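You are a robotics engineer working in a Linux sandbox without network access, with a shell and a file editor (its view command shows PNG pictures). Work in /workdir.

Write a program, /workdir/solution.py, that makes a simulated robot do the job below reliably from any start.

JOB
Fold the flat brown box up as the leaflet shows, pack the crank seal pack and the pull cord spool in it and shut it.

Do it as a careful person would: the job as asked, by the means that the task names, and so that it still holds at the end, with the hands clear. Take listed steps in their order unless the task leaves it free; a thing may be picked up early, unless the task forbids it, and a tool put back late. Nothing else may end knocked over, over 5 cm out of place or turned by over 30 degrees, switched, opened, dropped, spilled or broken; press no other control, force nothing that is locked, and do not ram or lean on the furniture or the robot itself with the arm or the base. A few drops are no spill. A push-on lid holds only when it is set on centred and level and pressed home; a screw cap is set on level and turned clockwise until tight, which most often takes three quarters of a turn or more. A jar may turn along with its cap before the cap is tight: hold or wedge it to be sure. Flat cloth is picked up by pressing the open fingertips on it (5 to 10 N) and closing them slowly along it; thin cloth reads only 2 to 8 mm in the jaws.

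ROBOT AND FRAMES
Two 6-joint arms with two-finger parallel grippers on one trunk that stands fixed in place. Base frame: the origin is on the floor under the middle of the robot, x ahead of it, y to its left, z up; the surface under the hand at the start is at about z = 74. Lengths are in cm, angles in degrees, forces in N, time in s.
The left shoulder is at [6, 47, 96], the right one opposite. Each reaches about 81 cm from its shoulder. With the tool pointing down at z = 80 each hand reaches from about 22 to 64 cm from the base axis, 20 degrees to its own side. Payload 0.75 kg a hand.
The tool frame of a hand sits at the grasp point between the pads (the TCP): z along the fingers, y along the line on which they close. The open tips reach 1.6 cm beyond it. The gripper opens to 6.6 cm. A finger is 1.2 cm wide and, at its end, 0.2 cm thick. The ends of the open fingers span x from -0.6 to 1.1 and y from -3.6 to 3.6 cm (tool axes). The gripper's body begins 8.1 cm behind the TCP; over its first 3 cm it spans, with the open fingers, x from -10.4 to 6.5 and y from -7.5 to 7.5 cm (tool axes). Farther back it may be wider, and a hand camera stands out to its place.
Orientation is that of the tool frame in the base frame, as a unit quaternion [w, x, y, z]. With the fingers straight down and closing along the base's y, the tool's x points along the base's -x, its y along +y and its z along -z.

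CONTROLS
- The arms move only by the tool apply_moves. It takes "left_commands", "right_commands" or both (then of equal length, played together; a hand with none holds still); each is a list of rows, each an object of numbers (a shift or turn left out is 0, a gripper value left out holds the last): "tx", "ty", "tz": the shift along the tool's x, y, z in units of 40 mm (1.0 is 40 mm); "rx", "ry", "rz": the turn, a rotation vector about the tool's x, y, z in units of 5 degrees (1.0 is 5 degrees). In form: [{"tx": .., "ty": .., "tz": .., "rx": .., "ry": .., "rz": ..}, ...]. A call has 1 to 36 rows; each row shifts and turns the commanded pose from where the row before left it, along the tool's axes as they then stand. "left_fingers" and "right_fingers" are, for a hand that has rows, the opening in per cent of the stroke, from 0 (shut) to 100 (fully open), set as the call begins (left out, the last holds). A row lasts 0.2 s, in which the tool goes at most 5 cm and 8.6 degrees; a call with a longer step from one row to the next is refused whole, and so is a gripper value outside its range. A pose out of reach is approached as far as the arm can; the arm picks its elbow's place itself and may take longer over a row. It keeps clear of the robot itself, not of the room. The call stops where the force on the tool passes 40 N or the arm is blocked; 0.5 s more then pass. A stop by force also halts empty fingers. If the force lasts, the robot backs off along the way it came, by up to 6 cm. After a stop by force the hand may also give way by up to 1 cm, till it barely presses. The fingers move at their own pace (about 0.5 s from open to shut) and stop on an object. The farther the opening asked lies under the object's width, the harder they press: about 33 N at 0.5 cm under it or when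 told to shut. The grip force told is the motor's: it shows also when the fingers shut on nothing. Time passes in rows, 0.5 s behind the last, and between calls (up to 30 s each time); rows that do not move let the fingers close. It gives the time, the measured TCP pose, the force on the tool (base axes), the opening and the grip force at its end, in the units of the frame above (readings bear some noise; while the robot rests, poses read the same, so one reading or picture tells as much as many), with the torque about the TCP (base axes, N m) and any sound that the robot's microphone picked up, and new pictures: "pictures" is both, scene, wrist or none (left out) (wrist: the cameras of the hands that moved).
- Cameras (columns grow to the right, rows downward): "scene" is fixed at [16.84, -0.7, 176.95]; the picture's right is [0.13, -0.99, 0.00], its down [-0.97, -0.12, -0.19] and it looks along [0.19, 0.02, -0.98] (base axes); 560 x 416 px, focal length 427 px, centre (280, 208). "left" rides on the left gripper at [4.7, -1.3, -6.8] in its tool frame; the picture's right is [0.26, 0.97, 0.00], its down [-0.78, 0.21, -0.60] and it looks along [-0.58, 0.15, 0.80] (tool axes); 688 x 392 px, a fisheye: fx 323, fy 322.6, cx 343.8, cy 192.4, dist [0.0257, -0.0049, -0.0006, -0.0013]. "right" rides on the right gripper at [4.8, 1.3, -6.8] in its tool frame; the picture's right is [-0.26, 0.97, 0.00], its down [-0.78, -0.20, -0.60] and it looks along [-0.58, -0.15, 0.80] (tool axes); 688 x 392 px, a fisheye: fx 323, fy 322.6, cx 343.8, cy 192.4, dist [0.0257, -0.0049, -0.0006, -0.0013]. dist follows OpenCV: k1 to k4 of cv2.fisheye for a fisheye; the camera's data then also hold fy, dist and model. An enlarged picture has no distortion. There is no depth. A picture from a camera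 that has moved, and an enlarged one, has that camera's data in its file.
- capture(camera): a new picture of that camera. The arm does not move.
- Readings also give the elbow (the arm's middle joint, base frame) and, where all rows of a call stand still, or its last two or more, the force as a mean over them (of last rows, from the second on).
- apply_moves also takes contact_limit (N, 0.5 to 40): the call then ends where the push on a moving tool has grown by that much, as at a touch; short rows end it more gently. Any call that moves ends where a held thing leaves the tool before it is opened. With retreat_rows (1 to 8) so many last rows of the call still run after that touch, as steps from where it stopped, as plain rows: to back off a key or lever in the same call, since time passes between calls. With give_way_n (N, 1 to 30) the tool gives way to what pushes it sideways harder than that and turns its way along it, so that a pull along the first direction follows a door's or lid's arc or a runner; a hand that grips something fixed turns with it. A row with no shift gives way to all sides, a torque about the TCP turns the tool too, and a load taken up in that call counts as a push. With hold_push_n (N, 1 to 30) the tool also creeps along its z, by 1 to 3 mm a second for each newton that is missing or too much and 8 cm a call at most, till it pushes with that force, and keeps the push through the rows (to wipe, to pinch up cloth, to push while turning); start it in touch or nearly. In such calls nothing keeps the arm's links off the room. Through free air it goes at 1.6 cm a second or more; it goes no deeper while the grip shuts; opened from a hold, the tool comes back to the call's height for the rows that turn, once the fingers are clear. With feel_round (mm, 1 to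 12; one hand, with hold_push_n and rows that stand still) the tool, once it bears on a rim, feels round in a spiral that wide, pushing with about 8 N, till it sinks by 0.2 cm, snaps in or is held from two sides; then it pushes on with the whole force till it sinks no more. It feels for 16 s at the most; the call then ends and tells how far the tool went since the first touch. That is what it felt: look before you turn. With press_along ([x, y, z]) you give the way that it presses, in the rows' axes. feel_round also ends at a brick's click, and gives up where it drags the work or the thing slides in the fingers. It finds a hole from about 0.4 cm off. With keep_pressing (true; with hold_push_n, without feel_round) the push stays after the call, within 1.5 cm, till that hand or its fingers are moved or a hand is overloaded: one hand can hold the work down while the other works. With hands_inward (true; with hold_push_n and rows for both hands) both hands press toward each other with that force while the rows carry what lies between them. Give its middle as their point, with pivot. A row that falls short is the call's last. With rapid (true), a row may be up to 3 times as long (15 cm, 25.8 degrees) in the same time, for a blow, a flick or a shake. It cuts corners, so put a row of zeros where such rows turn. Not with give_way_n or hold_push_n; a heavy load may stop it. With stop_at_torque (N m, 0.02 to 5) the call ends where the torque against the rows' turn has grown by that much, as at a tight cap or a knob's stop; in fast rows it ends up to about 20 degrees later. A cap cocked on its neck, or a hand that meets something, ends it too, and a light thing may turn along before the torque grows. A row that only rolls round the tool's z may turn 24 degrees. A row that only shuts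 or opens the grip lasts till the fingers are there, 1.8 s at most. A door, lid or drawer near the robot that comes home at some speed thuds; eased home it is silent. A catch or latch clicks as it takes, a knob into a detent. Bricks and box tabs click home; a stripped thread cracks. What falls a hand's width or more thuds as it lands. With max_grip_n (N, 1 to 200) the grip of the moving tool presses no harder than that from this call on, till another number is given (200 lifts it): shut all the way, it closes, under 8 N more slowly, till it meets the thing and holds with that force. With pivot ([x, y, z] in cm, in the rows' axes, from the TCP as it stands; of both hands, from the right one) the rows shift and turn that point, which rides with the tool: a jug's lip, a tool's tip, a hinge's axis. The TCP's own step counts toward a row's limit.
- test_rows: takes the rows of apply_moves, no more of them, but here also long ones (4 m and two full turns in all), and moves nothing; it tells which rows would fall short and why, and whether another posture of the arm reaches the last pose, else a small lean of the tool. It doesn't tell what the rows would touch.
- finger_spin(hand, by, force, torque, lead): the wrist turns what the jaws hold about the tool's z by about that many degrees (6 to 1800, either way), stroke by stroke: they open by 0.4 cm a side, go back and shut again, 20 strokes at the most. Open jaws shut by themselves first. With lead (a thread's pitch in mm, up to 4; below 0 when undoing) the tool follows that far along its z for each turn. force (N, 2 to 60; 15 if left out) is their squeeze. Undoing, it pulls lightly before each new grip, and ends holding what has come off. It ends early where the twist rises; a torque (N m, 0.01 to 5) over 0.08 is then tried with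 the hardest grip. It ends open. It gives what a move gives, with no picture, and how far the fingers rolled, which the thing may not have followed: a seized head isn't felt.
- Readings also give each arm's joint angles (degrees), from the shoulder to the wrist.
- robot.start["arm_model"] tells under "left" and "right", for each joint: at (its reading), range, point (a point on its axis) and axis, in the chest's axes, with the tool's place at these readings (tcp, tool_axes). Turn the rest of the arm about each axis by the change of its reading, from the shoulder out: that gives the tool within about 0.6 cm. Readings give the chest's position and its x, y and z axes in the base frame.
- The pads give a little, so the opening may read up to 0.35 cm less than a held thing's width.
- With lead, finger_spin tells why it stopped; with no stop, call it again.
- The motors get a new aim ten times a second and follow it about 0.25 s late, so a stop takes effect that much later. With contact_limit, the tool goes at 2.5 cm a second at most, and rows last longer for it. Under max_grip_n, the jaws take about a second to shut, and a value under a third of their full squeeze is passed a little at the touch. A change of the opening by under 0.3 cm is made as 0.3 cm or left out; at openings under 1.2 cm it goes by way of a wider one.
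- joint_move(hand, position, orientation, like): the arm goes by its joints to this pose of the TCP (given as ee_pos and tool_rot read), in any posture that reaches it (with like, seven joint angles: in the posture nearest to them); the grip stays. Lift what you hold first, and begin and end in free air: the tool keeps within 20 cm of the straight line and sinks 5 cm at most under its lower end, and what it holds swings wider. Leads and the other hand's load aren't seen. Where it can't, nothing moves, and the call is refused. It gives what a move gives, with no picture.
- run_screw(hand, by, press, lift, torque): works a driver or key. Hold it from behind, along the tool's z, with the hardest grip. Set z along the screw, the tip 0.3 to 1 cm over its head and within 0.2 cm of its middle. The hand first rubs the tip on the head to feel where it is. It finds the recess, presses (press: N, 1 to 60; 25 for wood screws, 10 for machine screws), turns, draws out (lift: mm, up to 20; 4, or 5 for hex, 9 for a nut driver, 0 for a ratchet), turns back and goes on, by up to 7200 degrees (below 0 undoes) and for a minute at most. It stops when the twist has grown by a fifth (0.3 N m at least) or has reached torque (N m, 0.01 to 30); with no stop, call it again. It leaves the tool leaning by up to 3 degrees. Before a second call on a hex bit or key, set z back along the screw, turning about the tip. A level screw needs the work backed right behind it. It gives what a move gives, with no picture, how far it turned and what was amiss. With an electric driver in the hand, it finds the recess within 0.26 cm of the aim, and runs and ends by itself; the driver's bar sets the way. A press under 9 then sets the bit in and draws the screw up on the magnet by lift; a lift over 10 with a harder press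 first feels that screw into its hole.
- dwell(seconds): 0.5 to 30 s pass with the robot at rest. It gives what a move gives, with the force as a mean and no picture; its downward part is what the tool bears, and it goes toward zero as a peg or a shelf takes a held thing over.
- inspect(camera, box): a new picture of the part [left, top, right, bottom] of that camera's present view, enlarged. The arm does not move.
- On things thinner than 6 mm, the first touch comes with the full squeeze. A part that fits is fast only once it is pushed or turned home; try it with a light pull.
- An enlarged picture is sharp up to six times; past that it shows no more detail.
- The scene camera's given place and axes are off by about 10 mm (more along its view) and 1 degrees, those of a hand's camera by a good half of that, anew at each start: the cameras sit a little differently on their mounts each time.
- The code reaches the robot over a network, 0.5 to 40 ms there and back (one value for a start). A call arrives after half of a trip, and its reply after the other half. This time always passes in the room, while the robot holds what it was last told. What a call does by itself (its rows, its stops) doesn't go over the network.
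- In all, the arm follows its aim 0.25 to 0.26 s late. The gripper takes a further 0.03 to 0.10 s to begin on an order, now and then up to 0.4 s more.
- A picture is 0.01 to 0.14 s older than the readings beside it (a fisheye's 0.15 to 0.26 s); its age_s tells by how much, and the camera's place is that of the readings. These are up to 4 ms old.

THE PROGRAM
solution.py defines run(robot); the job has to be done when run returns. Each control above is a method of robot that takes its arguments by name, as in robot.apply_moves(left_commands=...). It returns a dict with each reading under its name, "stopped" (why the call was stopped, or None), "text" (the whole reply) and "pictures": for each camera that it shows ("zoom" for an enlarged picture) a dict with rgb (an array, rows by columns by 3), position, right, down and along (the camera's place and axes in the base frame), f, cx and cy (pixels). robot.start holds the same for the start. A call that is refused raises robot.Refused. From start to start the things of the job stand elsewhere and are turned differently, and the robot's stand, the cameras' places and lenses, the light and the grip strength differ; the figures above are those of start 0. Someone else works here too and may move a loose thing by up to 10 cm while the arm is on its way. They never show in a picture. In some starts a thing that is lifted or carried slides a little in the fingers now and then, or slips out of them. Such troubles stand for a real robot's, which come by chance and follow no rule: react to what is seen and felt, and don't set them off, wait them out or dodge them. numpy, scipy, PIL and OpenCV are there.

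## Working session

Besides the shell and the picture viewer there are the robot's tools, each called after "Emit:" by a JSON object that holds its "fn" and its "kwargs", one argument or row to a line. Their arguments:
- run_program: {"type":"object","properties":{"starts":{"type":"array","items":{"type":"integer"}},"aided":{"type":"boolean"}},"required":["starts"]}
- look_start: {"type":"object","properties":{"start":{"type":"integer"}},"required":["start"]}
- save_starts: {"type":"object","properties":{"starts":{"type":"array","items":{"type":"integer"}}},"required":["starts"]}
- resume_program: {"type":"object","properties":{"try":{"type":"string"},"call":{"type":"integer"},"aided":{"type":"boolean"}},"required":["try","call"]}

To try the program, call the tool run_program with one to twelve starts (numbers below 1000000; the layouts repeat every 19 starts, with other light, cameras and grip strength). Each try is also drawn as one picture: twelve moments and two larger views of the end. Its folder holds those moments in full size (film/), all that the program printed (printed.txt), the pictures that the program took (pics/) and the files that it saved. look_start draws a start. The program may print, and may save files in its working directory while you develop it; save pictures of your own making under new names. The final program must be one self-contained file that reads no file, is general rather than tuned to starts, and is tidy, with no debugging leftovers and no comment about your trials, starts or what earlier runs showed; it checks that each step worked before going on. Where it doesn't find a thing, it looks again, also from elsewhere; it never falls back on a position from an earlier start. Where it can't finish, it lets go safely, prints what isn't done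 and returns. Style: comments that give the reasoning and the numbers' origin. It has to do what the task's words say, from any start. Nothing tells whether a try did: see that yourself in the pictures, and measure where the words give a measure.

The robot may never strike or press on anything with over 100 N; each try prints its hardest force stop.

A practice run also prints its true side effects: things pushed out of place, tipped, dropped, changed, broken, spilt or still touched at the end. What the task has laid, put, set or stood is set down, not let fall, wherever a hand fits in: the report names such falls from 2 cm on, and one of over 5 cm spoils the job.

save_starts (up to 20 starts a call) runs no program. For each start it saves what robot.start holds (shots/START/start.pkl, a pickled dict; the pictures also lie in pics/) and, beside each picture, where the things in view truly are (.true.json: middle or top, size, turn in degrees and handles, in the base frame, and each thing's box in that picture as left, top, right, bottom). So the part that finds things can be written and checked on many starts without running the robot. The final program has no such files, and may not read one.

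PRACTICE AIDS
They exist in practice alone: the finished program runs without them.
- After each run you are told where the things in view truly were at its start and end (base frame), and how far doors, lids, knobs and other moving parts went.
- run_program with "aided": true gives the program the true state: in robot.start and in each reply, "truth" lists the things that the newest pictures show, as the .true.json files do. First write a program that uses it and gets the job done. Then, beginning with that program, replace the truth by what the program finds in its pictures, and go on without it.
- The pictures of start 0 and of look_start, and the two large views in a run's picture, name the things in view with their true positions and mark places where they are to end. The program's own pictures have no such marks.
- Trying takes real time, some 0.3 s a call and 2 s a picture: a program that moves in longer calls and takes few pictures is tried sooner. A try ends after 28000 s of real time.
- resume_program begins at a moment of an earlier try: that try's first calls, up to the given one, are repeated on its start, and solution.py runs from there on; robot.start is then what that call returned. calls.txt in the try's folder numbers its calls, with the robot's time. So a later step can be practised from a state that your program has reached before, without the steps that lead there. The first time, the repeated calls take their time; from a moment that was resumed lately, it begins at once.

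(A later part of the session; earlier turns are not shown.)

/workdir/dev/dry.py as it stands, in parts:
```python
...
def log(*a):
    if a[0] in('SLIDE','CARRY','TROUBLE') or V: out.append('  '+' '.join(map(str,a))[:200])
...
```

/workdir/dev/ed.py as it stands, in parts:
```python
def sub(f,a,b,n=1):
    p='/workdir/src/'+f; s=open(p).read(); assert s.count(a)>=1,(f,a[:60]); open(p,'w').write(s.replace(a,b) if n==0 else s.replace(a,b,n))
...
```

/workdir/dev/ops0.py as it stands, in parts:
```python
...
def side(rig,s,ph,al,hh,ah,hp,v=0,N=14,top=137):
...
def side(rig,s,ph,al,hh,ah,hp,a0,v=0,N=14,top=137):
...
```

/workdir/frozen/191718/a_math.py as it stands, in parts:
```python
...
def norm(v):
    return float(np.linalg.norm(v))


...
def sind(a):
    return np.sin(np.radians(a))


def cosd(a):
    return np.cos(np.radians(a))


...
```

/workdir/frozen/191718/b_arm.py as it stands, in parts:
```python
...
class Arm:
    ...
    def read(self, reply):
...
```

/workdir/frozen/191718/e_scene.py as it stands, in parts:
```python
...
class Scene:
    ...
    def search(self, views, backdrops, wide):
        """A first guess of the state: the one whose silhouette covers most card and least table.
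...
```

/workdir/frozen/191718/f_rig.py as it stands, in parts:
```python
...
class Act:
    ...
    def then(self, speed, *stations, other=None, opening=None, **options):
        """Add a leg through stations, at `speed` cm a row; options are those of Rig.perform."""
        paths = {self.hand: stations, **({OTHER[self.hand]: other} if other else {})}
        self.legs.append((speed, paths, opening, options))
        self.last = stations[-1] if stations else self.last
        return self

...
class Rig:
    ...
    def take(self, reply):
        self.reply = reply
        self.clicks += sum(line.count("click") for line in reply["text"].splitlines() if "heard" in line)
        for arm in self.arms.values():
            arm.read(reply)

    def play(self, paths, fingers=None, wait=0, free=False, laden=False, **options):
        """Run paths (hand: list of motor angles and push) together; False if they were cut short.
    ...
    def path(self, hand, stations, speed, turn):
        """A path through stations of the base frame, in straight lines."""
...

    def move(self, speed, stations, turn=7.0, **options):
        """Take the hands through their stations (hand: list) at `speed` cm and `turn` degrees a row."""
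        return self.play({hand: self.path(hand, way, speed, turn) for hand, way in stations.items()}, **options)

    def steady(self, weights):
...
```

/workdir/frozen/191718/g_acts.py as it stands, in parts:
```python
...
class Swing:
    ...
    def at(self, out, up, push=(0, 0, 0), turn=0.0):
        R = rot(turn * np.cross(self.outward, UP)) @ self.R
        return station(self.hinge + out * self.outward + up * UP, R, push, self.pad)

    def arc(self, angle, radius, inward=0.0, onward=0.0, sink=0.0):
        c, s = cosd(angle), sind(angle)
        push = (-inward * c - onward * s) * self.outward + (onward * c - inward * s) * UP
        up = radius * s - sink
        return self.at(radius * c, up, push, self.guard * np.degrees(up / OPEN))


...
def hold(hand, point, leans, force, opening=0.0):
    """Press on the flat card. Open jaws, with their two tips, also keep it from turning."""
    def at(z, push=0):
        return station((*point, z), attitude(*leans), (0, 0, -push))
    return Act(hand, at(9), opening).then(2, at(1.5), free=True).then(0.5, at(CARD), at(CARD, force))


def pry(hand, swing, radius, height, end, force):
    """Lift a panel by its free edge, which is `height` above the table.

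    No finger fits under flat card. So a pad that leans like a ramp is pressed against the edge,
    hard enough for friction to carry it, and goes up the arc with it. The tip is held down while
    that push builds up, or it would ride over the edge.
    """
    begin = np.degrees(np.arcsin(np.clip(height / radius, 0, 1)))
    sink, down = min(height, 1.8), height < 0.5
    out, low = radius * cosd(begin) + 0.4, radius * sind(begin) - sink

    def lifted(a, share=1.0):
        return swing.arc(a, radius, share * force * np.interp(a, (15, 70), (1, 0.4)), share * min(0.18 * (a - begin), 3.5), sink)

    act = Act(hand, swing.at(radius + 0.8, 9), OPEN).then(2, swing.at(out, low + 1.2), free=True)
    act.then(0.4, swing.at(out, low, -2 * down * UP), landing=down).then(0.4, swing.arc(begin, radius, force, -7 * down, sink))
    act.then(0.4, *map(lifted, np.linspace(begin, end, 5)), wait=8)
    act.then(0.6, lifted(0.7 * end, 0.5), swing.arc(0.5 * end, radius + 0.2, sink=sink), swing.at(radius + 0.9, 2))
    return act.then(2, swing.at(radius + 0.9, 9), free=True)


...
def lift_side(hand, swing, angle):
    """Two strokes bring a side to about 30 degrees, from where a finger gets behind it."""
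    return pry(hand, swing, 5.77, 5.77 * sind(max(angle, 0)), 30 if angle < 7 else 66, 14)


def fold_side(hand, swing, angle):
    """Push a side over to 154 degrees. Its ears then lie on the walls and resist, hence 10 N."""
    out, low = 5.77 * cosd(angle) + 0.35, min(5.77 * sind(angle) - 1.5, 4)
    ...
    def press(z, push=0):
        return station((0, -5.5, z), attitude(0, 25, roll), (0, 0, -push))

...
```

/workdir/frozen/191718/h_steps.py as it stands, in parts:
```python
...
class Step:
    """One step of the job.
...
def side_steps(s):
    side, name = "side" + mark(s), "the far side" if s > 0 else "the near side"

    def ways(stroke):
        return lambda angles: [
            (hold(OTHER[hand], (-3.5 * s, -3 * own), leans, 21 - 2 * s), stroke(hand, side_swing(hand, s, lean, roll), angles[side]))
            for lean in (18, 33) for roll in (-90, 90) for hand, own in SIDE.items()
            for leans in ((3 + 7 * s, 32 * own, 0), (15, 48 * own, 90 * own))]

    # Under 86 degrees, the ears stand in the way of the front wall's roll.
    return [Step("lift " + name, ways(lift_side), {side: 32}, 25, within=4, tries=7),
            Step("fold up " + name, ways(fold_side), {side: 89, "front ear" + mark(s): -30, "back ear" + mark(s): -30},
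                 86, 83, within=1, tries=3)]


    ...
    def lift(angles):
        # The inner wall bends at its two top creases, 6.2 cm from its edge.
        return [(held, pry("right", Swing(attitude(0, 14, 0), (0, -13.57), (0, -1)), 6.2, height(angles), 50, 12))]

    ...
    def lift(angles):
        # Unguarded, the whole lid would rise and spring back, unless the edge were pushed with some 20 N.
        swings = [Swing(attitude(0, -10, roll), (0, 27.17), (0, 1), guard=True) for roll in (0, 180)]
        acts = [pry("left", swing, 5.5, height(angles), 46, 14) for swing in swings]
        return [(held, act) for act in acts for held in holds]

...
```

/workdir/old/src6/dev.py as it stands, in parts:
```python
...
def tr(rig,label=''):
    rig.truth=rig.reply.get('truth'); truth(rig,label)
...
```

```bash
cd /workdir && grep -n "TROUBLE\|STEP\|ASTRAY" runs/062_start28/log.txt | head -50; grep -n -B14 -A3 "TROUBLE" runs/062_start28/log.txt | cut -c1-220 | head -60; cat src/dev.py
```

```text
31:STEP lift the far side call 40 t100 cpu29 {}
63:STEP fold up the far side call 74 t162 cpu33 {'side+': 35}
76:STEP lift the near side call 86 t184 cpu35 {'side+': 92, 'be+': -35, 'fe+': -35}
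144:TROUBLE the left hand was stopped (stopped in row 4 (right hand): the force on the tool passed its limit at 40 N (the readings are from after the stop); the commanded pose is now the measured one)
213:STEP fold up the near side call 241 t389 cpu53 {'side-': 26, 'side+': 91, 'be+': -35, 'fe+': -35}
227:STEP fold in the far front ear call 254 t418 cpu55 {'side-': 89, 'be-': -24, 'fe-': -24, 'side+': 91, 'be+': -35, 'fe+': -35}
259:STEP fold in the near front ear call 289 t471 cpu58 {'side-': 89, 'be-': -24, 'fe-': -24, 'side+': 89, 'be+': -35, 'fe+': 88}
274:STEP fold in the far back ear call 303 t496 cpu60 {'side-': 89, 'be-': -24, 'fe-': 88, 'side+': 89, 'be+': -35, 'fe+': 88}
295:STEP fold in the near back ear call 325 t530 cpu62 {'side-': 89, 'be-': -24, 'fe-': 88, 'side+': 89, 'be+': 88, 'fe+': 88}
311:STEP lift the front wall's edge call 340 t556 cpu63 {'side-': 90, 'be-': 88, 'fe-': 88, 'side+': 89, 'be+': 88, 'fe+': 88}
331:STEP stand the front wall up call 361 t584 cpu66 {'side-': 90, 'be-': 88, 'fe-': 88, 'front': 2, 'top': 5, 'side+': 89, 'inner': 2, 'be+': 88, 'fe+': 88}
345:STEP roll the front wall over the ears call 374 t604 cpu67 {'side-': 89, 'be-': 88, 'fe-': 89, 'front': 48, 'top': 5, 'side+': 89, 'inner': 3, 'be+': 88, 'fe+': 89}
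376:STEP lift the lid's edge call 404 t639 cpu68 {'side-': 90, 'be-': 88, 'fe-': 90, 'front': 90, 'top': 80, 'side+': 90, 'inner': 99, 'be+': 88, 'fe+': 90}
398:STEP stand the back wall up call 427 t669 cpu70 {'side-': 90, 'be-': 88, 'fe-': 90, 'front': 90, 'top': 80, 'side+': 90, 'inner': 99, 'be+': 88, 'fe+': 90, 'flap': 27}
411:STEP turn up the far wing call 439 t692 cpu72 {'side-': 90, 'be-': 88, 'back': 37, 'fe-': 90, 'front': 90, 'top': 80, 'side+': 90, 'inner': 99, 'be+': 88, 'fe+': 90, 'flap': 27}
431:STEP fold in the far wing call 460 t726 cpu74 {'side-': 90, 'be-': 88, 'back': 36, 'fe-': 90, 'front': 90, 'top': 80, 'side+': 90, 'inner': 99, 'be+': 88, 'fe+': 90, 'flap': 27, 'wing+': 66}
449:STEP turn up the near wing call 477 t751 cpu76 {'side-': 90, 'be-': 88, 'back': 33, 'fe-': 90, 'front': 90, 'top': 80, 'side+': 90, 'inner': 99, 'be+': 88, 'lid': -2, 'fe+': 90, 'flap': 22, 'wing+': 95}
464:STEP fold in the near wing call 491 t774 cpu77 {'side-': 90, 'be-': 88, 'back': 34, 'fe-': 90, 'front': 90, 'top': 80, 'side+': 90, 'inner': 99, 'be+': 88, 'lid': -3, 'wing-': 67, 'fe+': 90, 'flap': 20, 'wing+': 95}
487:STEP fold in the lid's flap call 515 t814 cpu81 {'side-': 90, 'be-': 88, 'back': 31, 'fe-': 90, 'front': 90, 'top': 80, 'side+': 90, 'inner': 99, 'be+': 88, 'lid': -2, 'wing-': 89, 'fe+': 90, 'flap': 22, 'wing+': 95}
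506:STEP crank seal pack call 535 t844 cpu82 {'side-': 90, 'be-': 88, 'back': 29, 'fe-': 90, 'front': 90, 'top': 80, 'side+': 90, 'inner': 99, 'be+': 88, 'wing-': 89, 'fe+': 90, 'flap': 58, 'wing+': 95}
526:STEP pull cord spool call 556 t874 cpu83 {'side-': 90, 'be-': 88, 'back': 29, 'fe-': 90, 'front': 90, 'top': 80, 'side+': 90, 'inner': 99, 'be+': 88, 'wing-': 89, 'fe+': 90, 'flap': 58, 'wing+': 95}
544:STEP shut the lid call 575 t900 cpu84 {'side-': 90, 'be-': 88, 'back': 29, 'fe-': 90, 'front': 90, 'top': 80, 'side+': 90, 'inner': 99, 'be+': 88, 'wing-': 89, 'fe+': 90, 'flap': 58, 'wing+': 95}
130-#149 t274 n19 L[-10.42   1.63   3.58] e[1.59 0.07 0.83] F[-1  0 -5] o6.6 side-=3 box[ 39.9   1.7 -24. ]
131-#150 t276 n7 L[-12.09   1.63   2.77] e[ 0.15 -0.39 -0.05] F[ 6 -3 -4] o6.6
132-#151 t278 n4 L[-12.09   1.63   9.77] e[-0.24 -0.35 -0.1 ] F[ 0  1 -4] o6.6
133-SEEN #154 S+L s0 fit258 mis0.0 [ 40.03   1.62 -24.04] d[ 0.13 -0.08 -0.04] side- 8.9~1.8(3.3) cpu43
134-RESULT lift the near side True 8.9
135-PLAN 1.93 [ 40.03   1.62 -24.04] () [0.3   inf 0.63 0.65 0.38  inf  inf  inf 0.46  inf  inf  inf 0.54  inf  inf  inf]
136-WAY 0 left 0.30205735031613773
137-#155 t280 n1 L[-11.99   1.63   9.77] e[-0.19 -0.25  0.01] F[-6  3  1] o6.6
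138-SEEN #158 S+L s0 fit258 mis0.0 [ 40.08   1.68 -24.01] d[ 0.18 -0.02 -0.01] side- 4.8~0.9(3.3) cpu44
139-#159 t282 n1 R[ 2.91 -2.87  0.3 ] e[ 0.47 -0.25 -0.03] F[ 0  2 26] o0.0
140-#160 t284 n4 L[-11.57   1.63   1.97] e[-0.31 -0.2  -0.09] F[-4  2  3] o6.6
141-#161 t285 n3 L[-11.57   1.63   0.77] e[-0.09 -0.29  0.06] F[-1  3 11] o6.6
142-#162 t286 n5 L[-11.17   1.63   0.77] e[ 0.2  -0.39  0.05] F[-21   7  12] o6.6
143-#163 t288 n19 L[-10.42   1.63   3.17] e[-0.11 -0.42 -2.12] F[ 1  0 -1] o6.6 side-=5 box[ 40.4   1.2 -25. ] stopped in row 4 (right hand): the force on the tool passed its limit at 40 N (the readings are from after th
144:TROUBLE the left hand was stopped (stopped in row 4 (right hand): the force on the tool passed its limit at 40 N (the readings are from after the stop); the commanded pose is now the measured one)
145-#164 t288 n1 L[-10.53   1.21   1.05] e[-0.14 -0.21  0.01] F[ 0 -1  0] o6.6
146-#165 t289 n2 L[-10.53   1.21   1.05] e[-0.15 -0.23  0.01] F[0 0 0] o6.6
147-#166 t291 n4 L[-11.31   2.46   4.77] e[-0.18 -0.23 -0.14] F[ 5 -4 -4] o6.6
"""development hooks: logging, truth, checkpoints"""
import numpy as np,pickle,json,builtins,cv2,os,time,traceback
np.set_printoptions(precision=2,suppress=True,linewidth=250)
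def log(*a):
    with open('log.txt','a') as f: print(*a,file=f)
builtins.log=log
NAMES={'front wall':'front','wall top':'top','inner wall':'inner','back wall':'back','lid wing':'wing','lid flap':'flap'}
class Proxy:
    def __init__(s,robot,n0=0):
        s._r=robot; s.start=robot.start; s.Refused=robot.Refused; s.n=n0; s.T={}; s.A={}; s.fresh=set(); s.t=robot.start.get('time_s',0); s.note(robot.start)
    def note(s,r):
        s.t=r.get('time_s',s.t)
        for t in r.get('truth') or []:
            s.T[t['name']]=t
            if 'now' in t and t['name'].startswith('flat'):
                n=t['name'][15:]; m='+' if n.startswith('right') else '-' if n.startswith('left') else ''
                n=n.replace('right ','').replace('left ',''); n=NAMES.get(n,n)+m; s.A[n]=t['now']; s.fresh.add(n)
    def place(s,name='flat brown box'):
        t=s.T.get(name); return None if t is None else np.array([*t['centre'][:2],t['yaw']])
    def __getattr__(s,k):
        f=getattr(s._r,k)
        def call(**kw):
            s.n+=1; r=f(**kw); s.note(r); return r
        return call
def short(n): return n.replace('front ear','fe').replace('back ear','be')
def trace(rig,paths):
    from f_rig import compose,invert,on_table,TIP
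    r=rig.reply; ex=[l[:200] for l in r['text'].split('\n') if not l.startswith(('left_','right_','time_s','chest','left joints','right joints','stops so','truth'))and l.strip()]
    s='#%d t%.0f n%d'%(rig.robot.n,r['time_s'],len(next(iter(paths.values()))))
    for h in paths:
        a=rig.arms[h]; B=invert(on_table(rig.scene.place)); p,R=compose(B,a.true_pose(a.goal)); g=p+R@TIP
        s+=f' {h[0].upper()}{g} e{(lambda t:t[0]+t[1]@TIP)(compose(B,a.true_pose()))-g} F{np.round(B[1]@a.force).astype(int)} o{a.opening:.1f}'
    rb=rig.robot; old=getattr(rb,'oldA',{}) if 'oldA' in rb.__dict__ else {}
    ch={short(k):v for k,v in rb.A.items() if abs(v-old.get(k,0))>1}
    if ch: s+=' '+' '.join('%s=%.0f'%kv for kv in ch.items()); rb.oldA={**old,**{k:v for k,v in rb.A.items() if short(k) in ch}}
    P=rb.place()
    if P is not None and ('oldP' not in rb.__dict__ or np.abs((P-rb.oldP)/(1,1,4)).max()>.29): s+=' box%s'%P; rb.oldP=P
    log(s,*ex)
builtins.trace=trace
def overlay(v,state,name=None):
    from f_rig import silhouette,match_silhouette,nudge,CREASES,ANGLES
    pose=nudge(v.box_pose(state),v.slack); A=dict(zip(CREASES,state[ANGLES])); im=(255*(v.picture.rgb/255).clip(0,1)**.75).astype('u1')
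    for x in silhouette(v.picture,pose,A)[2]: cv2.circle(im,tuple(np.int32(np.round(x))),1,(255,0,0),-1)
    for x in match_silhouette(v.picture,pose,A,2)[2]: cv2.circle(im,tuple(np.int32(np.round(x))),1,(0,255,0),-1)
    if name: os.makedirs('ov',exist_ok=True); cv2.imwrite('ov/'+name+'.jpg',im[...,::-1])
    return im
def dev_seen(eyes,views,state,cov,surprise,fitting,misfit):
    from f_rig import PLACE,ANGLES,CREASES,INDEX
    rb=eyes.rig.robot; P=rb.place(); sd=np.sqrt(np.diag(cov))
    s='SEEN #%d %s s%d fit%d mis%.1f %s'%(rb.n,'+'.join(v.camera[0].upper() for v in views),surprise,fitting,misfit,state[PLACE])
    if P is not None: s+=' d%s'%(state[PLACE]-P)
    for c in CREASES:
        a=state[INDEX[c]]; t=rb.A.get(c); was=eyes.scene.doubt(c)
        if was>2.9 or abs(a-eyes.scene.state[INDEX[c]])>1.5 or (t is not None and abs(a-t)>2.5): s+=' %s %.1f~%.1f'%(short(c),a,sd[INDEX[c]])+('(%.1f)'%t if t is not None else '')
    log(s,'cpu%.0f'%time.process_time())
    for v in views: overlay(v,state,'%04d_%d%s'%(rb.n,surprise,v.camera))
builtins.dev_seen=dev_seen
def dev_spotted(eyes,name,views,found):
    P=eyes.rig.robot.place(name); old=eyes.room.things.get(name)
    if len(views)>1 or old is None or found and found[1]>.45 and np.linalg.norm((found[0]-old)[:2])>1:
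        log('SPOT #%d'%eyes.rig.robot.n,name[-5:],'+'.join(v.camera[0].upper() for v in views),found and (found[0],round(float(found[1]),2)),P)
builtins.dev_spotted=dev_spotted
def checkpoint(job):
    rig=job.rig; rb=rig.robot; os.makedirs('cp',exist_ok=True)
    d=dict(state=job.scene.state,cov=job.scene.cov,arms={h:a.__dict__ for h,a in rig.arms.items()},room=job.room.__dict__,clicks=rig.clicks,holding=rig.holding,todo=[s.name for s in job.todo],parked=job.planner.parked,locked=job.scene.locked,n=rb.n,T=rb.T,A=rb.A)
    pickle.dump(d,open('cp/%d.pkl'%rb.n,'wb'))
    log('\nSTEP',job.todo[0].name,'call',rb.n,'t%.0f'%rb.t,'cpu%.0f'%time.process_time(),{short(k):round(v) for k,v in rb.A.items() if abs(v)>1})
builtins.checkpoint=checkpoint
def resume(robot,run,call):
    from l_job import Job,all_steps
    d=pickle.load(open(f'/workdir/runs/{run}/cp/{call}.pkl','rb')); rb=Proxy(robot,call); now=rb.start
    rb.start=pickle.load(open(f'/workdir/runs/{run}/start.pkl','rb')); pickle.dump(rb.start,open('start.pkl','wb'))
    job=Job(rb); rig=job.rig; rb.T={**d['T'],**rb.T}; rb.A={**d['A'],**rb.A}
    for h,a in rig.arms.items(): a.__dict__.update({k:v for k,v in d['arms'][h].items() if k!='rest'})
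    job.scene.adopt(d['state']); job.scene.cov=d['cov']; job.room.__dict__.update(d['room']); rig.clicks=d['clicks']; rig.holding=d['holding']; job.planner.parked=d['parked']; job.scene.locked=d.get('locked',set())
    S={s.name:s for s in all_steps()}; job.todo=[S[n] for n in d['todo']]; return job
def force_abort():
    import f_rig
    real=f_rig.Rig.move; done=[]
    def move(self,speed,stations,*a,**k):
        if speed==0.12 and not done: done.append(1); raise f_rig.Trouble('forced abort')
        return real(self,speed,stations,*a,**k)
    f_rig.Rig.move=move
def main(robot,run=None,call=None,steps=None,fresh=None,abort=()):
    import l_job
    if any(os.getcwd().endswith('start%d'%n) for n in abort): force_abort()
    if robot.start['time_s']<.5 and run is not None: run,steps=None,fresh
    try:
        if run is None:
            pickle.dump({k:v for k,v in robot.start.items()},open('start.pkl','wb')); rb=Proxy(robot)
            if steps is None: return l_job.run(rb)
            job=l_job.Job(rb); job.attempt(job.begin)
        else:
            if not isinstance(run,str):
                T=lambda r,c: float([l.split()[1] for l in open(f'/workdir/runs/{r}/calls.txt') if l.split()[0]==str(c)][0])
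                run,call=min(run,key=lambda rc: abs(T(*rc)-robot.start['time_s']))
            job=resume(robot,run,call)
        stop=len(job.todo)-(99 if steps is None else steps); real=checkpoint
        def cp(j):
            real(j)
            if len(j.todo)<=stop: raise SystemExit
        builtins.checkpoint=cp
        try: job.attempt(job.work); job.attempt(job.rig.clear_away); print('left',len(job.todo)); job.rig.take(job.rig.robot.dwell(seconds=20)); job.rig.views('scene'); log('FINAL',job.rig.robot.A)
        except SystemExit: pass
    except Exception:
        log(traceback.format_exc()); print(traceback.format_exc()[-600:])
    finally: log('END cpu%.0f'%time.process_time())
```

```bash
cd /workdir && awk '/STEP lift the far/,/STEP fold up the far/' runs/062_start34/log.txt | cut -c1-200 | head -70
```

```text
STEP lift the far side call 41 t111 cpu29 {}
PLAN 5.39 [39.5  8.  22.5] ('crank seal pack',) [ inf 0.6   inf  inf  inf 0.68  inf  inf  inf 0.76  inf  inf  inf 0.84  inf  inf]
CARRY crank seal pack right 0 [ 39.72 -17.68 152.92] [ 39. -31. 180.]
#42 t133 n22 R[-12.35 -32.7    8.  ] e[-0.13 -0.07  0.2 ] F[-6 -2  2] o6.6
SPOT #45  pack S+R (array([ 39.27, -17.48, 151.92]), 0.76) [ 39.6 -17.5 -28. ]
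#46 t136 n7 R[-15.07 -29.77   2.8 ] e[-0.07  0.14  0.22] F[1 1 3] o6.6
#47 t138 n6 R[-15.07 -29.77   0.45] e[-0.05  0.16  0.13] F[0 0 3] o6.6
#48 t139 n6 R[-15.07 -29.77   0.45] e[-0.16  0.08 -0.14] F[1 1 8] o4.8
#49 t146 n27 R[-20.04 -42.35   3.7 ] e[-0.12  0.19 -0.08] F[ 7  2 -4] o4.8
SEEN #51 S s0 fit222 mis0.0 [42.99 15.68 20.44] d[ 0.19 -0.22 -0.56] cpu29
#52 t148 n2 R[-20.04 -42.34   1.8 ] e[-0.08  0.08  0.01] F[1 1 2] o4.8
#53 t149 n5 R[-20.04 -42.34   0.35] e[-0.18  0.02  0.08] F[-3  0 12] o4.8
#54 t150 n3 R[-20.04 -42.34   0.35] e[-0.35  0.18 -0.24] F[-4  1  4] o6.6
#55 t153 n10 R[-16.77 -43.57   8.  ] e[-0.16  0.06 -0.03] F[-6  0  1] o6.6
SPOT #58  pack S+R (array([ 39. , -31. , 179.5]), 0.78) [ 39.5 -30.9   0. ]
PLAN 3.39 [39.5  8.  22.5] () [ inf 0.6   inf  inf  inf 0.68  inf  inf  inf 0.76  inf  inf  inf 0.84  inf  inf]
SLIDE [42.99 15.68 20.44] -> [39.5  8.  22.5] [39.5  8.  22.5] 14 ('left', array([0.09, 1.91, 1.95])) []
#59 t175 n25 R[-31.2  -43.29  32.73] e[ 0.18 -0.   -0.18] F[ 2  0 -3] o6.6
#60 t177 n9 L[0. 2. 9.] e[0.24 0.11 0.36] F[-4  5  0] o6.6
SEEN #63 S+L s0 fit265 mis1.1 [42.98 15.7  20.42] d[ 0.18 -0.2  -0.58] cpu45
#64 t180 n4 L[-0.   2.   1.5] e[ 0.1  -0.32  0.23] F[ 1 -1  3] o6.6
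#65 t182 n8 L[-0.   2.   0.3] e[-0.13 -0.11 -0.01] F[ 5 -7 16] o6.6
#66 t185 n14 L[-6.02 -4.    0.3 ] e[0.22 0.37 0.07] F[ 2 10 16] o6.5 box[39.9  9.1 19. ]
#67 t187 n7 L[-0.   2.   0.3] e[-0.03 -0.09  0.37] F[ 0  0 -4] o6.6
#68 t189 n6 L[0. 2. 9.] e[ 0.04 -0.    0.23] F[ 0  0 -3] o6.6
SEEN #71 S+L s0 fit273 mis1.0 [39.87  8.68 18.79] d[ 0.07 -0.22 -0.21] cpu46
PLAN 2.22 [39.87  8.68 18.79] () [0.   0.02  inf  inf 0.08 0.1   inf  inf 0.16 0.18  inf  inf 0.24 0.26  inf  inf]
WAY 0 left 0.0
#72 t194 n11 L[-0.76 28.67 32.25] e[ 0.34 -0.18  0.04] F[ 4 -4  2] o6.6
#73 t197 n13 R[-3.5 -3.   9. ] e[-0.34 -0.31  0.12] F[-7 -3  1] o0.0
SEEN #76 S+R s0 fit265 mis2.9 [39.85  8.71 18.63] d[ 0.05 -0.19 -0.37] cpu46
#77 t200 n4 R[-3.5 -3.   1.5] e[ 0.07  0.01 -0.1 ] F[-1 -2  3] o0.0
#78 t203 n10 R[-3.5 -3.   0.3] e[-0.01 -0.1  -0.12] F[14  8 20] o0.0 box[39.7  8.8 19. ]
#79 t206 n12 L[11.99  1.63  9.77] e[-0.29  0.08 -0.04] F[-5  6  1] o6.6
SEEN #82 S+L s0 fit242 mis1.1 [39.8   8.68 18.74] d[ 0.1  -0.12 -0.26] cpu47
#83 t208 n1 R[-3.45 -2.99  0.3 ] e[-0.   -0.11 -0.1 ] F[-10  -5  17] o0.0
#84 t209 n4 L[11.59  1.63  1.97] e[-0.18 -0.14  0.1 ] F[1 0 2] o6.6
#85 t210 n3 L[11.59  1.63  0.77] e[-0.39 -0.11  0.17] F[-1  2  6] o6.6
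#86 t212 n5 L[11.19  1.63  0.77] e[-0.97 -0.33  0.18] F[15 -2 15] o6.6
#87 t216 n19 L[10.42  1.63  3.65] e[-2.8  -0.64 -0.77] F[ 5 -7 -4] o6.6
#88 t218 n7 L[12.09  1.63  2.77] e[-0.06 -0.17 -0.  ] F[-5  7  1] o6.6
#89 t220 n4 L[12.09  1.63  9.77] e[-0.19  0.02  0.2 ] F[-1  1 -3] o6.6
SEEN #92 S+L s0 fit241 mis1.4 [39.95  8.77 18.76] d[ 0.15 -0.13 -0.24] side+ 1.9~1.0(0.0) cpu48
RESULT lift the far side True 1.9
PLAN 2.22 [39.95  8.77 18.76] () [0.   0.02  inf  inf 0.08 0.1   inf  inf 0.16 0.18  inf  inf 0.24 0.26  inf  inf]
WAY 1 left 0.02
#93 t223 n7 R[-3.5  -3.06  8.68] e[ 0.01 -0.04 -0.13] F[ 1  0 -4] o0.0
#94 t226 n13 R[-3.5 -3.   9. ] e[-0.05  0.05 -0.01] F[ 7  4 -3] o0.0
SEEN #97 S+R s0 fit288 mis0.8 [39.99  8.76 18.58] d[ 0.19 -0.14 -0.42] side+ 0.3~0.4(0.0) cpu48
#98 t229 n4 R[-3.5 -3.   1.5] e[0.08 0.04 0.05] F[-5 -3  3] o0.0
#99 t232 n10 R[-3.5 -3.   0.3] e[-0.01 -0.01  0.21] F[ 5  4 24] o0.0
SEEN #102 S+L s0 fit254 mis1.2 [39.96  8.83 18.75] d[ 0.16 -0.07 -0.25] cpu49
#103 t234 n1 R[-3.51 -3.06  0.3 ] e[ 0.11 -0.14  0.22] F[-5 -3 17] o0.0
#104 t236 n4 L[11.59  1.63  1.97] e[-0.25 -0.2   0.23] F[ 1 -1  2] o6.6
#105 t237 n3 L[11.59  1.63  0.77] e[-0.46 -0.13 -0.05] F[0 1 6] o6.6
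#106 t238 n5 L[11.19  1.63  0.77] e[-0.31  0.01 -0.03] F[17 -2 13] o6.6
#107 t243 n19 L[10.42  1.63  3.64] e[-2.76 -0.7  -0.86] F[ 6 -6 -3] o6.6 box[38.2  8.1 20. ]
#108 t244 n7 L[12.09  1.63  2.77] e[-0.25 -0.25 -0.01] F[-5  6  0] o6.6
#109 t246 n4 L[12.09  1.63  9.77] e[-0.22 -0.01  0.03] F[ 0  1 -3] o6.6
SEEN #112 S+L s0 fit241 mis1.0 [38.38  8.02 19.92] d[ 0.18 -0.08 -0.08] side+ 0.0~0.7(0.0) cpu50
#113 t250 n7 R[-1.47 -2.92  9.02] e[ 0.   -0.08 -0.13] F[ 6  5 -4] o0.0
RESULT lift the far side True 0.0
PLAN 2.48 [38.38  8.02 19.92] () [0.   0.02  inf  inf 0.08 0.1   inf  inf 0.16 0.18  inf  inf 0.24 0.26  inf  inf]
WAY 4 left 0.08
#114 t253 n13 R[-3.5 -3.   9. ] e[-0.16 -0.01  0.  ] F[ 0  1 -3] o0.0
SEEN #117 S+R s0 fit249 mis3.7 [38.3   7.96 19.9 ] d[ 0.1  -0.14 -0.1 ] cpu51
#118 t256 n4 R[-3.5 -3.   1.5] e[-0.24 -0.09 -0.07] F[-4 -4  2] o0.0
#119 t258 n10 R[-3.5 -3.   0.3] e[-0.09 -0.01 -0.06] F[10  7 20] o0.0
#120 t264 n25 L[11.99  1.63  9.77] e[-0.14 -0.28  0.23] F[ 5 -8 -1] o6.6
SEEN #123 S+L s0 fit233 mis0.2 [38.29  7.81 19.81] d[ 0.19 -0.19 -0.19] cpu51
```

```bash
cd /workdir && cp -r src /tmp/src_062 && cat dev/ed.py && cat dev/mk.sh && python3 - <<'E'
import sys; sys.path.insert(0,'dev')
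from ed import *
sub('f_rig.py','''    def move(self, speed, stations, turn=7.0, **options):
        """Take the hands through their stations (hand: list) at `speed` cm and `turn` degrees a row."""
        return self.play({hand: self.path(hand, way, speed, turn) for hand, way in stations.items()}, **options)
''','''    def move(self, speed, stations, turn=7.0, brace=0.0, **options):
        """Take the hands through their stations (hand: list) at `speed` cm and `turn` degrees a row.

        The hand that holds the box down pushes back by the share `brace` of the other's level push.
        """
        paths = {hand: self.path(hand, way, speed, turn) for hand, way in stations.items()}
        if brace:
            arm = self.arms[self.holding.hand]
            paths[arm.name] = [(arm.goal, arm.push * UP - brace * push * (1 - UP)) for _, push in paths[OTHER[arm.name]]]
        return self.play(paths, **options)
''')
sub('g_acts.py','''def pry(hand, swing, radius, height, end, force):''','''def pry(hand, swing, radius, height, end, force, brace=0.0):''')
sub('g_acts.py','''    sink, down = min(height, 1.8), height < 0.5
    out, low = radius * cosd(begin) + 0.4,''','''    sink, down = min(height, 1.8), height < 1.2
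    out, low = radius * cosd(begin) + 0.5,''')
sub('g_acts.py','''    act.then(0.4, swing.at(out, low, -2 * down * UP), landing=down).then(0.4, swing.arc(begin, radius, force, -7 * down, sink))
    act.then(0.4, *map(lifted, np.linspace(begin, end, 5)), wait=8)
    act.then(0.6, lifted(0.7 * end, 0.5), swing.arc(0.5 * end, radius + 0.2, sink=sink), swing.at(radius + 0.9, 2))
''','''    act.then(0.4, swing.at(out, low, -2 * down * UP), landing=down)
    act.then(0.4, swing.arc(begin, radius, force, -7 * down, sink), brace=brace)
    act.then(0.4, *map(lifted, np.linspace(begin, end, 5)), wait=8, brace=brace)
    act.then(0.6, lifted(0.7 * end, 0.5), swing.arc(0.5 * end, radius + 0.2, sink=sink), swing.at(radius + 0.9, 2), brace=brace)
''')
sub('g_acts.py','''    """Two strokes bring a side to about 30 degrees, from where a finger gets behind it."""
    return pry(hand, swing, 5.77, 5.77 * sind(max(angle, 0)), 30 if angle < 7 else 66, 14)''','''    """Two strokes bring a side to about 30 degrees, from where a finger gets behind it.

    Dragged away from its shoulder, the holding hand would rise and let the box slide; so it
    braces itself against the part of the push that the table's friction doesn't take.
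    """
    return pry(hand, swing, 5.77, 5.77 * sind(max(angle, 0)), 30 if angle < 7 else 66, 14, brace=0.65)''')
sub('h_steps.py','within=4, tries=7),\n            Step("fold up','within=4, tries=12),\n            Step("fold up')
E
cat > dev/side.py <<'E'
import sys,re,glob,numpy as np
P=lambda s:np.array(s.split(),float)
for d in sys.argv[1:]:
    L=open(d+'/log.txt').read().split('\n'); step=''; box=None; hold=None; tr={}
    for i,l in enumerate(L):
        if l.startswith('STEP'): step=l[5:].split(' call')[0]
        if l.startswith('WAY'): way=l.split()[1:3]; legs=[]; b0=box; t0=dict(tr)
        for k,v in re.findall(r' (side[+-])=(-?\d+)',l): tr[k]=v
        m=re.search(r'box\[([^\]]*)\]',l)
        if m: box=P(m[1])
        m=re.match(r'#\d+ t\d+ n(\d+) ([LR])\[([^\]]*)\] e\[([^\]]*)\] F\[([^\]]*)\]( o\S+ [LR]\[([^\]]*)\] e\[([^\]]*)\] F\[([^\]]*)\])?',l)
        if l.startswith('TROUBLE') and 'side' in step: print(d[-3:],l[:150])
        if m and step.startswith('lift the') and 'side' in step:
            g,e,F=P(m[3]),P(m[4]),P(m[5])
            if abs(g[0])<5 and g[2]<.5: hold=(e[2],F)
            elif abs(g[0])>7 and m[2]==way[1][0].upper(): legs.append((int(m[1]),g,e,F,box,P(m[9]) if m[6] else np.zeros(3)))
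        if l.startswith('RESULT lift') and 'side' in step:
            s=1 if 'far' in step else -1; k=[j for j,x in enumerate(legs) if x[0]>=17 and x[1][2]<7]
            if not k: continue
            k=k[0]; land,press,lift=legs[k-2:k+1]; first=lift[0]<22
            print(d.split('start')[1].rjust(3),'F' if s>0 else 'N','w%-2s%s'%(way[0],way[1][0]),'1' if first else '2','t%2s'%t0.get('side'+'+-'[s<0],'?'),
              '%.0f,%.0f,%.0f'%tuple(land[4]),'h%2d'%hold[1][2],'|land %5.2f F%2d'%(-s*land[2][0],land[3][2]),'|press %5.2f %5.2f N%2d F%2d'%(-s*press[2][0],press[2][2]-land[2][2],s*press[3][0],press[3][2]),
              'H%d,%d'%(-s*press[5][0],press[5][2]),'|sl %.1f'%np.linalg.norm((lift[4]-land[4])[:2]),'%5.2f N%2d'%(-s*lift[2][0],s*lift[3][0]),'H%d,%d'%(-s*lift[5][0],lift[5][2]),l.split()[-1])
E
python3 dev/side.py runs/062_start* | awk '{print $2,$0}' | grep -o "^[FN]\|land *[-0-9.]*" | paste - - | awk '{print $1,$3}' | sort | tr '\n' ' '; python3 dev/dry.py 0 | tail -3; sh dev/mk.sh "steps=3"
```

```text
def sub(f,a,b,n=1):
    p='/workdir/src/'+f; s=open(p).read(); assert s.count(a)>=1,(f,a[:60]); open(p,'w').write(s.replace(a,b) if n==0 else s.replace(a,b,n))
def between(f,a,b,new):
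    p='/workdir/src/'+f; s=open(p).read(); i=s.index(a); j=len(s) if b is None else s.index(b,i); open(p,'w').write(s[:i]+new+s[j:])
# usage: mk.sh "args of dev.main"   -> dev solution.py working on a frozen copy of src
n=$(date +%H%M%S); mkdir -p /workdir/frozen; rm -rf /workdir/frozen/$n; cp -r /workdir/src /workdir/frozen/$n
cat > /workdir/solution.py <<F
import sys
sys.path.insert(0,'/workdir/frozen/$n')
import dev
def run(robot): dev.main(robot,$1)
F
F -0.18 F -0.22 F 0.02 F 0.06 F 0.08 F 0.09 F 0.09 F 0.15 F 0.20 F 0.20 F 0.21 F 0.23 F 0.28 F 0.30 F 0.31 F 0.32 F 0.34 F 0.34 F 0.34 F 0.34 F 0.37 F 0.39 F 0.46 N -0.00 N -0.00 N -0.01 N -0.01 N -0.04 N -0.04 N -0.05 N -0.06 N -0.09 N -0.09 N -0.10 N -0.11 N -0.12 N -0.13 N -0.14 N -0.14 N -0.16 N -0.16 N 0.00 N 0.05 N 0.06 N 0.07 N 0.08 N 0.09 N 0.10 N 0.10 N 0.14 N 0.17 N 0.22 N 0.24 N 0.27 N 0.27 N 0.34   CARRY crank seal pack right 0 [ 31.5 -31.   60. ] [32.8  0.4 90. ]
  CARRY pull cord spool right -15 [ 52.4 -24.4 180. ] [ 38.9   0.2 180. ]
   left 0 calls 374 t 684 pics 126 cpu 32
```

Emit:
{"fn": "run_program", "kwargs": {
  "starts": [31,28,35,34,23,24,27,32,25,26,19,20],
  "aided": true
}}

```text
start 31: the program ran to its end; ended at 371 s after 205 calls; force stops 1, the hardest at 40 N; side effects: pb is still touched; picture: runs/063_start31/film.png
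truly, at the start (base frame, cm): flat brown box middle [38.0, 4.9, 74.1], turned 31.0 degrees; crank seal pack middle [41.0, -20.0, 74.9], turned -10.0 degrees; flat brown box inside top [37.9, 5.0, 74.3], turned 31.0 degrees; pull cord spool middle [46.1, -29.5, 75.0], turned -60.0 degrees; flat brown box left side middle [28.1, -1.1, 74.1], turned to -0.0 degrees (shut 90.0, open 0.0); flat brown box left back ear middle [22.8, 7.7, 74.1], turned to 0.0 degrees (shut 90.0, open 0.0); flat brown box back wall middle [32.5, 14.0, 74.1], turned to -0.0 degrees (shut 90.0, open 0.0); flat brown box left front ear middle [33.4, -9.9, 74.1], turned to -0.0 degrees (shut 90.0, open 0.0); flat brown box front wall middle [43.4, -4.2, 74.1], turned to -0.0 degrees (shut 90.0, open 0.0); flat brown box left lid wing middle [18.3, 17.5, 74.1], turned to 0.0 degrees (shut 90.0, open 0.0); flat brown box inner wall middle [46.8, -9.7, 74.1], turned to -0.0 degrees (shut 90.0, open 0.0); flat brown box lid middle [27.4, 22.6, 74.1], turned to -0.0 degrees (shut 90.0, open 0.0); flat brown box wall top middle [45.1, -6.9, 74.1], turned to -0.0 degrees (shut 90.0, open 0.0); flat brown box right side middle [47.9, 10.9, 74.1], turned to -0.0 degrees (shut 90.0, open 0.0); flat brown box right back ear middle [42.6, 19.6, 74.1], turned to 0.0 degrees (shut 90.0, open 0.0); flat brown box right front ear middle [53.2, 2.1, 74.1], turned to -0.0 degrees (shut 90.0, open 0.0)
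truly, at the end (base frame, cm): flat brown box middle [40.0, 0.8, 74.1], turned 26.0 degrees; crank seal pack middle [34.1, -31.0, 74.9], turned -1.0 degrees; flat brown box inside top [39.9, 1.0, 74.3], turned 26.0 degrees; pull cord spool middle [46.1, -29.5, 75.0], turned -60.0 degrees; flat brown box right side middle [47.7, 4.6, 77.1], turned to 91.0 degrees (shut 90.0, open 0.0); flat brown box back wall middle [35.3, 10.3, 74.1], turned to 0.1 degrees (shut 90.0, open 0.0); flat brown box left side middle [30.0, -4.1, 75.7], turned to 31.9 degrees (shut 90.0, open 0.0); flat brown box left front ear middle [34.5, -13.3, 75.7], turned to 0.0 degrees (shut 90.0, open 0.0); flat brown box front wall middle [44.7, -8.7, 74.2], turned to 0.0 degrees (shut 90.0, open 0.0); flat brown box right front ear middle [53.5, -3.4, 77.1], turned to -35.0 degrees (shut 90.0, open 0.0); flat brown box left back ear middle [25.5, 5.2, 75.7], turned to 0.3 degrees (shut 90.0, open 0.0); flat brown box lid middle [30.9, 19.4, 74.2], turned to -0.1 degrees (shut 90.0, open 0.0); flat brown box wall top middle [46.1, -11.6, 74.2], turned to 0.0 degrees (shut 90.0, open 0.0); flat brown box right lid wing middle [40.1, 24.3, 74.2], turned to 0.2 degrees (shut 90.0, open 0.0); flat brown box inner wall middle [47.5, -14.4, 74.2], turned to -0.0 degrees (shut 90.0, open 0.0); flat brown box left lid wing middle [21.4, 15.1, 74.2], turned to 0.0 degrees (shut 90.0, open 0.0)
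truly, parts that move: flat brown box left side turns from 90 (shut) to 0 (open) degrees: -0 at the start, -0 to 63.9 on the way, 31.9 at the end; flat brown box left back ear turns from 90 (shut) to 0 (open) degrees: 0 at the start, 0 to 0.3 on the way, 0.3 at the end; flat brown box back wall turns from 90 (shut) to 0 (open) degrees: -0 at the start, -0 to 0.1 on the way, 0.1 at the end; flat brown box left front ear turns from 90 (shut) to 0 (open) degrees: -0 at the start, -0 to -0 on the way, 0 at the end; flat brown box front wall turns from 90 (shut) to 0 (open) degrees: -0 at the start, -0 to 0.2 on the way, 0 at the end; flat brown box left lid wing turns from 90 (shut) to 0 (open) degrees: 0 at the start, 0 to 0 on the way, 0 at the end; flat brown box inner wall turns from 90 (shut) to 0 (open) degrees: -0 at the start, -0 to -0 on the way, -0 at the end; flat brown box lid turns from 90 (shut) to 0 (open) degrees: -0 at the start, -0.1 to -0 on the way, -0.1 at the end
Trouble: sliding the box was stopped

start 28: the program ran to its end; ended at 981 s after 701 calls; force stops 0; side effects: none; picture: runs/063_start28/film.png
truly, at the start (base frame, cm): flat brown box middle [34.0, -1.9, 74.1], turned -17.0 degrees; crank seal pack middle [52.0, -24.9, 74.9], turned -6.0 degrees; flat brown box inside top [34.0, -1.7, 74.3], turned -17.0 degrees; pull cord spool middle [25.4, -29.8, 75.0], turned -65.0 degrees; flat brown box left side middle [22.9, 1.4, 74.1], turned to -0.0 degrees (shut 90.0, open 0.0); flat brown box left back ear middle [25.8, 11.3, 74.1], turned to 0.0 degrees (shut 90.0, open 0.0); flat brown box back wall middle [37.0, 8.3, 74.1], turned to -0.0 degrees (shut 90.0, open 0.0); flat brown box left front ear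 middle [20.0, -8.4, 74.1], turned to -0.0 degrees (shut 90.0, open 0.0); flat brown box front wall middle [30.9, -12.0, 74.1], turned to -0.0 degrees (shut 90.0, open 0.0); flat brown box wall top middle [30.0, -15.1, 74.1], turned to -0.0 degrees (shut 90.0, open 0.0); flat brown box right side middle [45.1, -5.2, 74.1], turned to -0.0 degrees (shut 90.0, open 0.0); flat brown box inner wall middle [29.1, -18.2, 74.1], turned to -0.0 degrees (shut 90.0, open 0.0); flat brown box right back ear middle [48.0, 4.6, 74.1], turned to 0.0 degrees (shut 90.0, open 0.0); flat brown box lid middle [39.9, 17.9, 74.1], turned to 0.0 degrees (shut 90.0, open 0.0); flat brown box left lid wing middle [30.0, 21.2, 74.1], turned to 0.0 degrees (shut 90.0, open 0.0); flat brown box right front ear middle [42.1, -15.0, 74.1], turned to -0.0 degrees (shut 90.0, open 0.0)
truly, at the end (base frame, cm): flat brown box middle [35.9, -0.1, 74.1], turned -35.0 degrees; crank seal pack middle [52.0, -24.9, 74.9], turned -6.0 degrees; flat brown box inside top [36.0, 0.0, 74.3], turned -35.0 degrees; pull cord spool middle [25.4, -29.8, 75.0], turned -65.0 degrees; flat brown box left lid wing middle [39.6, 23.0, 74.2], turned to 0.2 degrees (shut 90.0, open 0.0); flat brown box left back ear middle [32.5, 14.9, 74.2], turned to 0.1 degrees (shut 90.0, open 0.0); flat brown box inner wall middle [26.1, -14.0, 74.2], turned to -0.0 degrees (shut 90.0, open 0.0); flat brown box right front ear middle [39.4, -15.2, 74.3], turned to 0.2 degrees (shut 90.0, open 0.0); flat brown box wall top middle [28.0, -11.4, 74.2], turned to 0.0 degrees (shut 90.0, open 0.0); flat brown box lid flap middle [53.4, 24.5, 74.2], turned to 0.0 degrees (shut 90.0, open 0.0); flat brown box lid middle [47.9, 16.7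, 74.2], turned to -0.1 degrees (shut 90.0, open 0.0); flat brown box front wall middle [29.8, -8.8, 74.2], turned to 0.2 degrees (shut 90.0, open 0.0); flat brown box left side middle [26.5, 6.6, 74.2], turned to 0.3 degrees (shut 90.0, open 0.0); flat brown box back wall middle [42.1, 8.5, 74.2], turned to 0.1 degrees (shut 90.0, open 0.0)
truly, parts that move: flat brown box left side turns from 90 (shut) to 0 (open) degrees: -0 at the start, -0 to 0.3 on the way, 0.3 at the end; flat brown box left back ear turns from 90 (shut) to 0 (open) degrees: 0 at the start, 0 to 0.1 on the way, 0.1 at the end; flat brown box back wall turns from 90 (shut) to 0 (open) degrees: -0 at the start, -0 to 0.2 on the way, 0.1 at the end; flat brown box left front ear turns from 90 (shut) to 0 (open) degrees: -0 at the start, -0 to 0.3 on the way, 0.3 at the end; flat brown box front wall turns from 90 (shut) to 0 (open) degrees: -0 at the start, -0 to 0.5 on the way, 0.2 at the end; flat brown box wall top turns from 90 (shut) to 0 (open) degrees: -0 at the start, -0.1 to 0.1 on the way, 0 at the end; flat brown box right side turns from 90 (shut) to 0 (open) degrees: -0 at the start, -0 to 1.9 on the way, 1.9 at the end; flat brown box inner wall turns from 90 (shut) to 0 (open) degrees: -0 at the start, -0.1 to -0 on the way, -0 at the end
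Trouble: no place found for the box from which to lift the far side
Trouble: failed to lift the far side
left 21

start 35: the program ran to its end; ended at 338 s after 199 calls; force stops 0; side effects: pb is still touched; picture: runs/063_start35/film.png
truly, at the start (base frame, cm): flat brown box middle [36.3, 8.7, 74.1], turned 24.0 degrees; crank seal pack middle [26.2, -19.9, 74.9], turned 95.0 degrees; flat brown box inside top [36.2, 8.8, 74.3], turned 24.0 degrees; pull cord spool middle [31.7, -31.3, 75.0], turned -26.0 degrees; flat brown box left side middle [25.8, 3.9, 74.1], turned to -0.0 degrees (shut 90.0, open 0.0); flat brown box left back ear middle [21.5, 13.2, 74.1], turned to 0.0 degrees (shut 90.0, open 0.0); flat brown box back wall middle [31.9, 18.3, 74.1], turned to -0.0 degrees (shut 90.0, open 0.0); flat brown box left front ear middle [30.1, -5.5, 74.1], turned to -0.0 degrees (shut 90.0, open 0.0); flat brown box front wall middle [40.7, -1.0, 74.1], turned to -0.0 degrees (shut 90.0, open 0.0); flat brown box left lid wing middle [18.1, 23.4, 74.1], turned to 0.0 degrees (shut 90.0, open 0.0); flat brown box inner wall middle [43.4, -6.8, 74.1], turned to -0.0 degrees (shut 90.0, open 0.0); flat brown box lid middle [27.8, 27.4, 74.1], turned to 0.0 degrees (shut 90.0, open 0.0); flat brown box wall top middle [42.0, -3.9, 74.1], turned to -0.0 degrees (shut 90.0, open 0.0); flat brown box right side middle [46.8, 13.5, 74.1], turned to -0.0 degrees (shut 90.0, open 0.0); flat brown box right back ear middle [42.6, 22.8, 74.1], turned to 0.0 degrees (shut 90.0, open 0.0); flat brown box right front ear middle [51.1, 4.1, 74.1], turned to -0.0 degrees (shut 90.0, open 0.0)
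truly, at the end (base frame, cm): flat brown box middle [42.4, -2.1, 74.1], turned 14.0 degrees; crank seal pack middle [26.2, -19.9, 74.9], turned 95.0 degrees; flat brown box inside top [42.4, -1.9, 74.3], turned 14.0 degrees; pull cord spool middle [31.7, -31.3, 75.0], turned -26.0 degrees; flat brown box right side middle [50.8, 0.0, 77.1], turned to 90.3 degrees (shut 90.0, open 0.0); flat brown box back wall middle [39.9, 8.2, 74.1], turned to 0.1 degrees (shut 90.0, open 0.0); flat brown box right back ear middle [49.8, 10.0, 77.0], turned to -30.1 degrees (shut 90.0, open 0.0); flat brown box left side middle [31.6, -4.7, 75.7], turned to 32.4 degrees (shut 90.0, open 0.0); flat brown box left front ear middle [34.1, -14.7, 75.7], turned to 0.3 degrees (shut 90.0, open 0.0); flat brown box front wall middle [45.0, -12.3, 74.2], turned to 0.3 degrees (shut 90.0, open 0.0); flat brown box right front ear middle [54.6, -9.2, 77.1], turned to -30.1 degrees (shut 90.0, open 0.0); flat brown box left back ear middle [29.2, 5.2, 75.7], turned to 0.1 degrees (shut 90.0, open 0.0); flat brown box lid middle [37.4, 18.0, 74.2], turned to -0.1 degrees (shut 90.0, open 0.0); flat brown box wall top middle [45.8, -15.5, 74.2], turned to -0.0 degrees (shut 90.0, open 0.0); flat brown box right lid wing middle [47.4, 20.8, 74.2], turned to 0.0 degrees (shut 90.0, open 0.0); flat brown box inner wall middle [46.5, -18.6, 74.2], turned to -0.0 degrees (shut 90.0, open 0.0)
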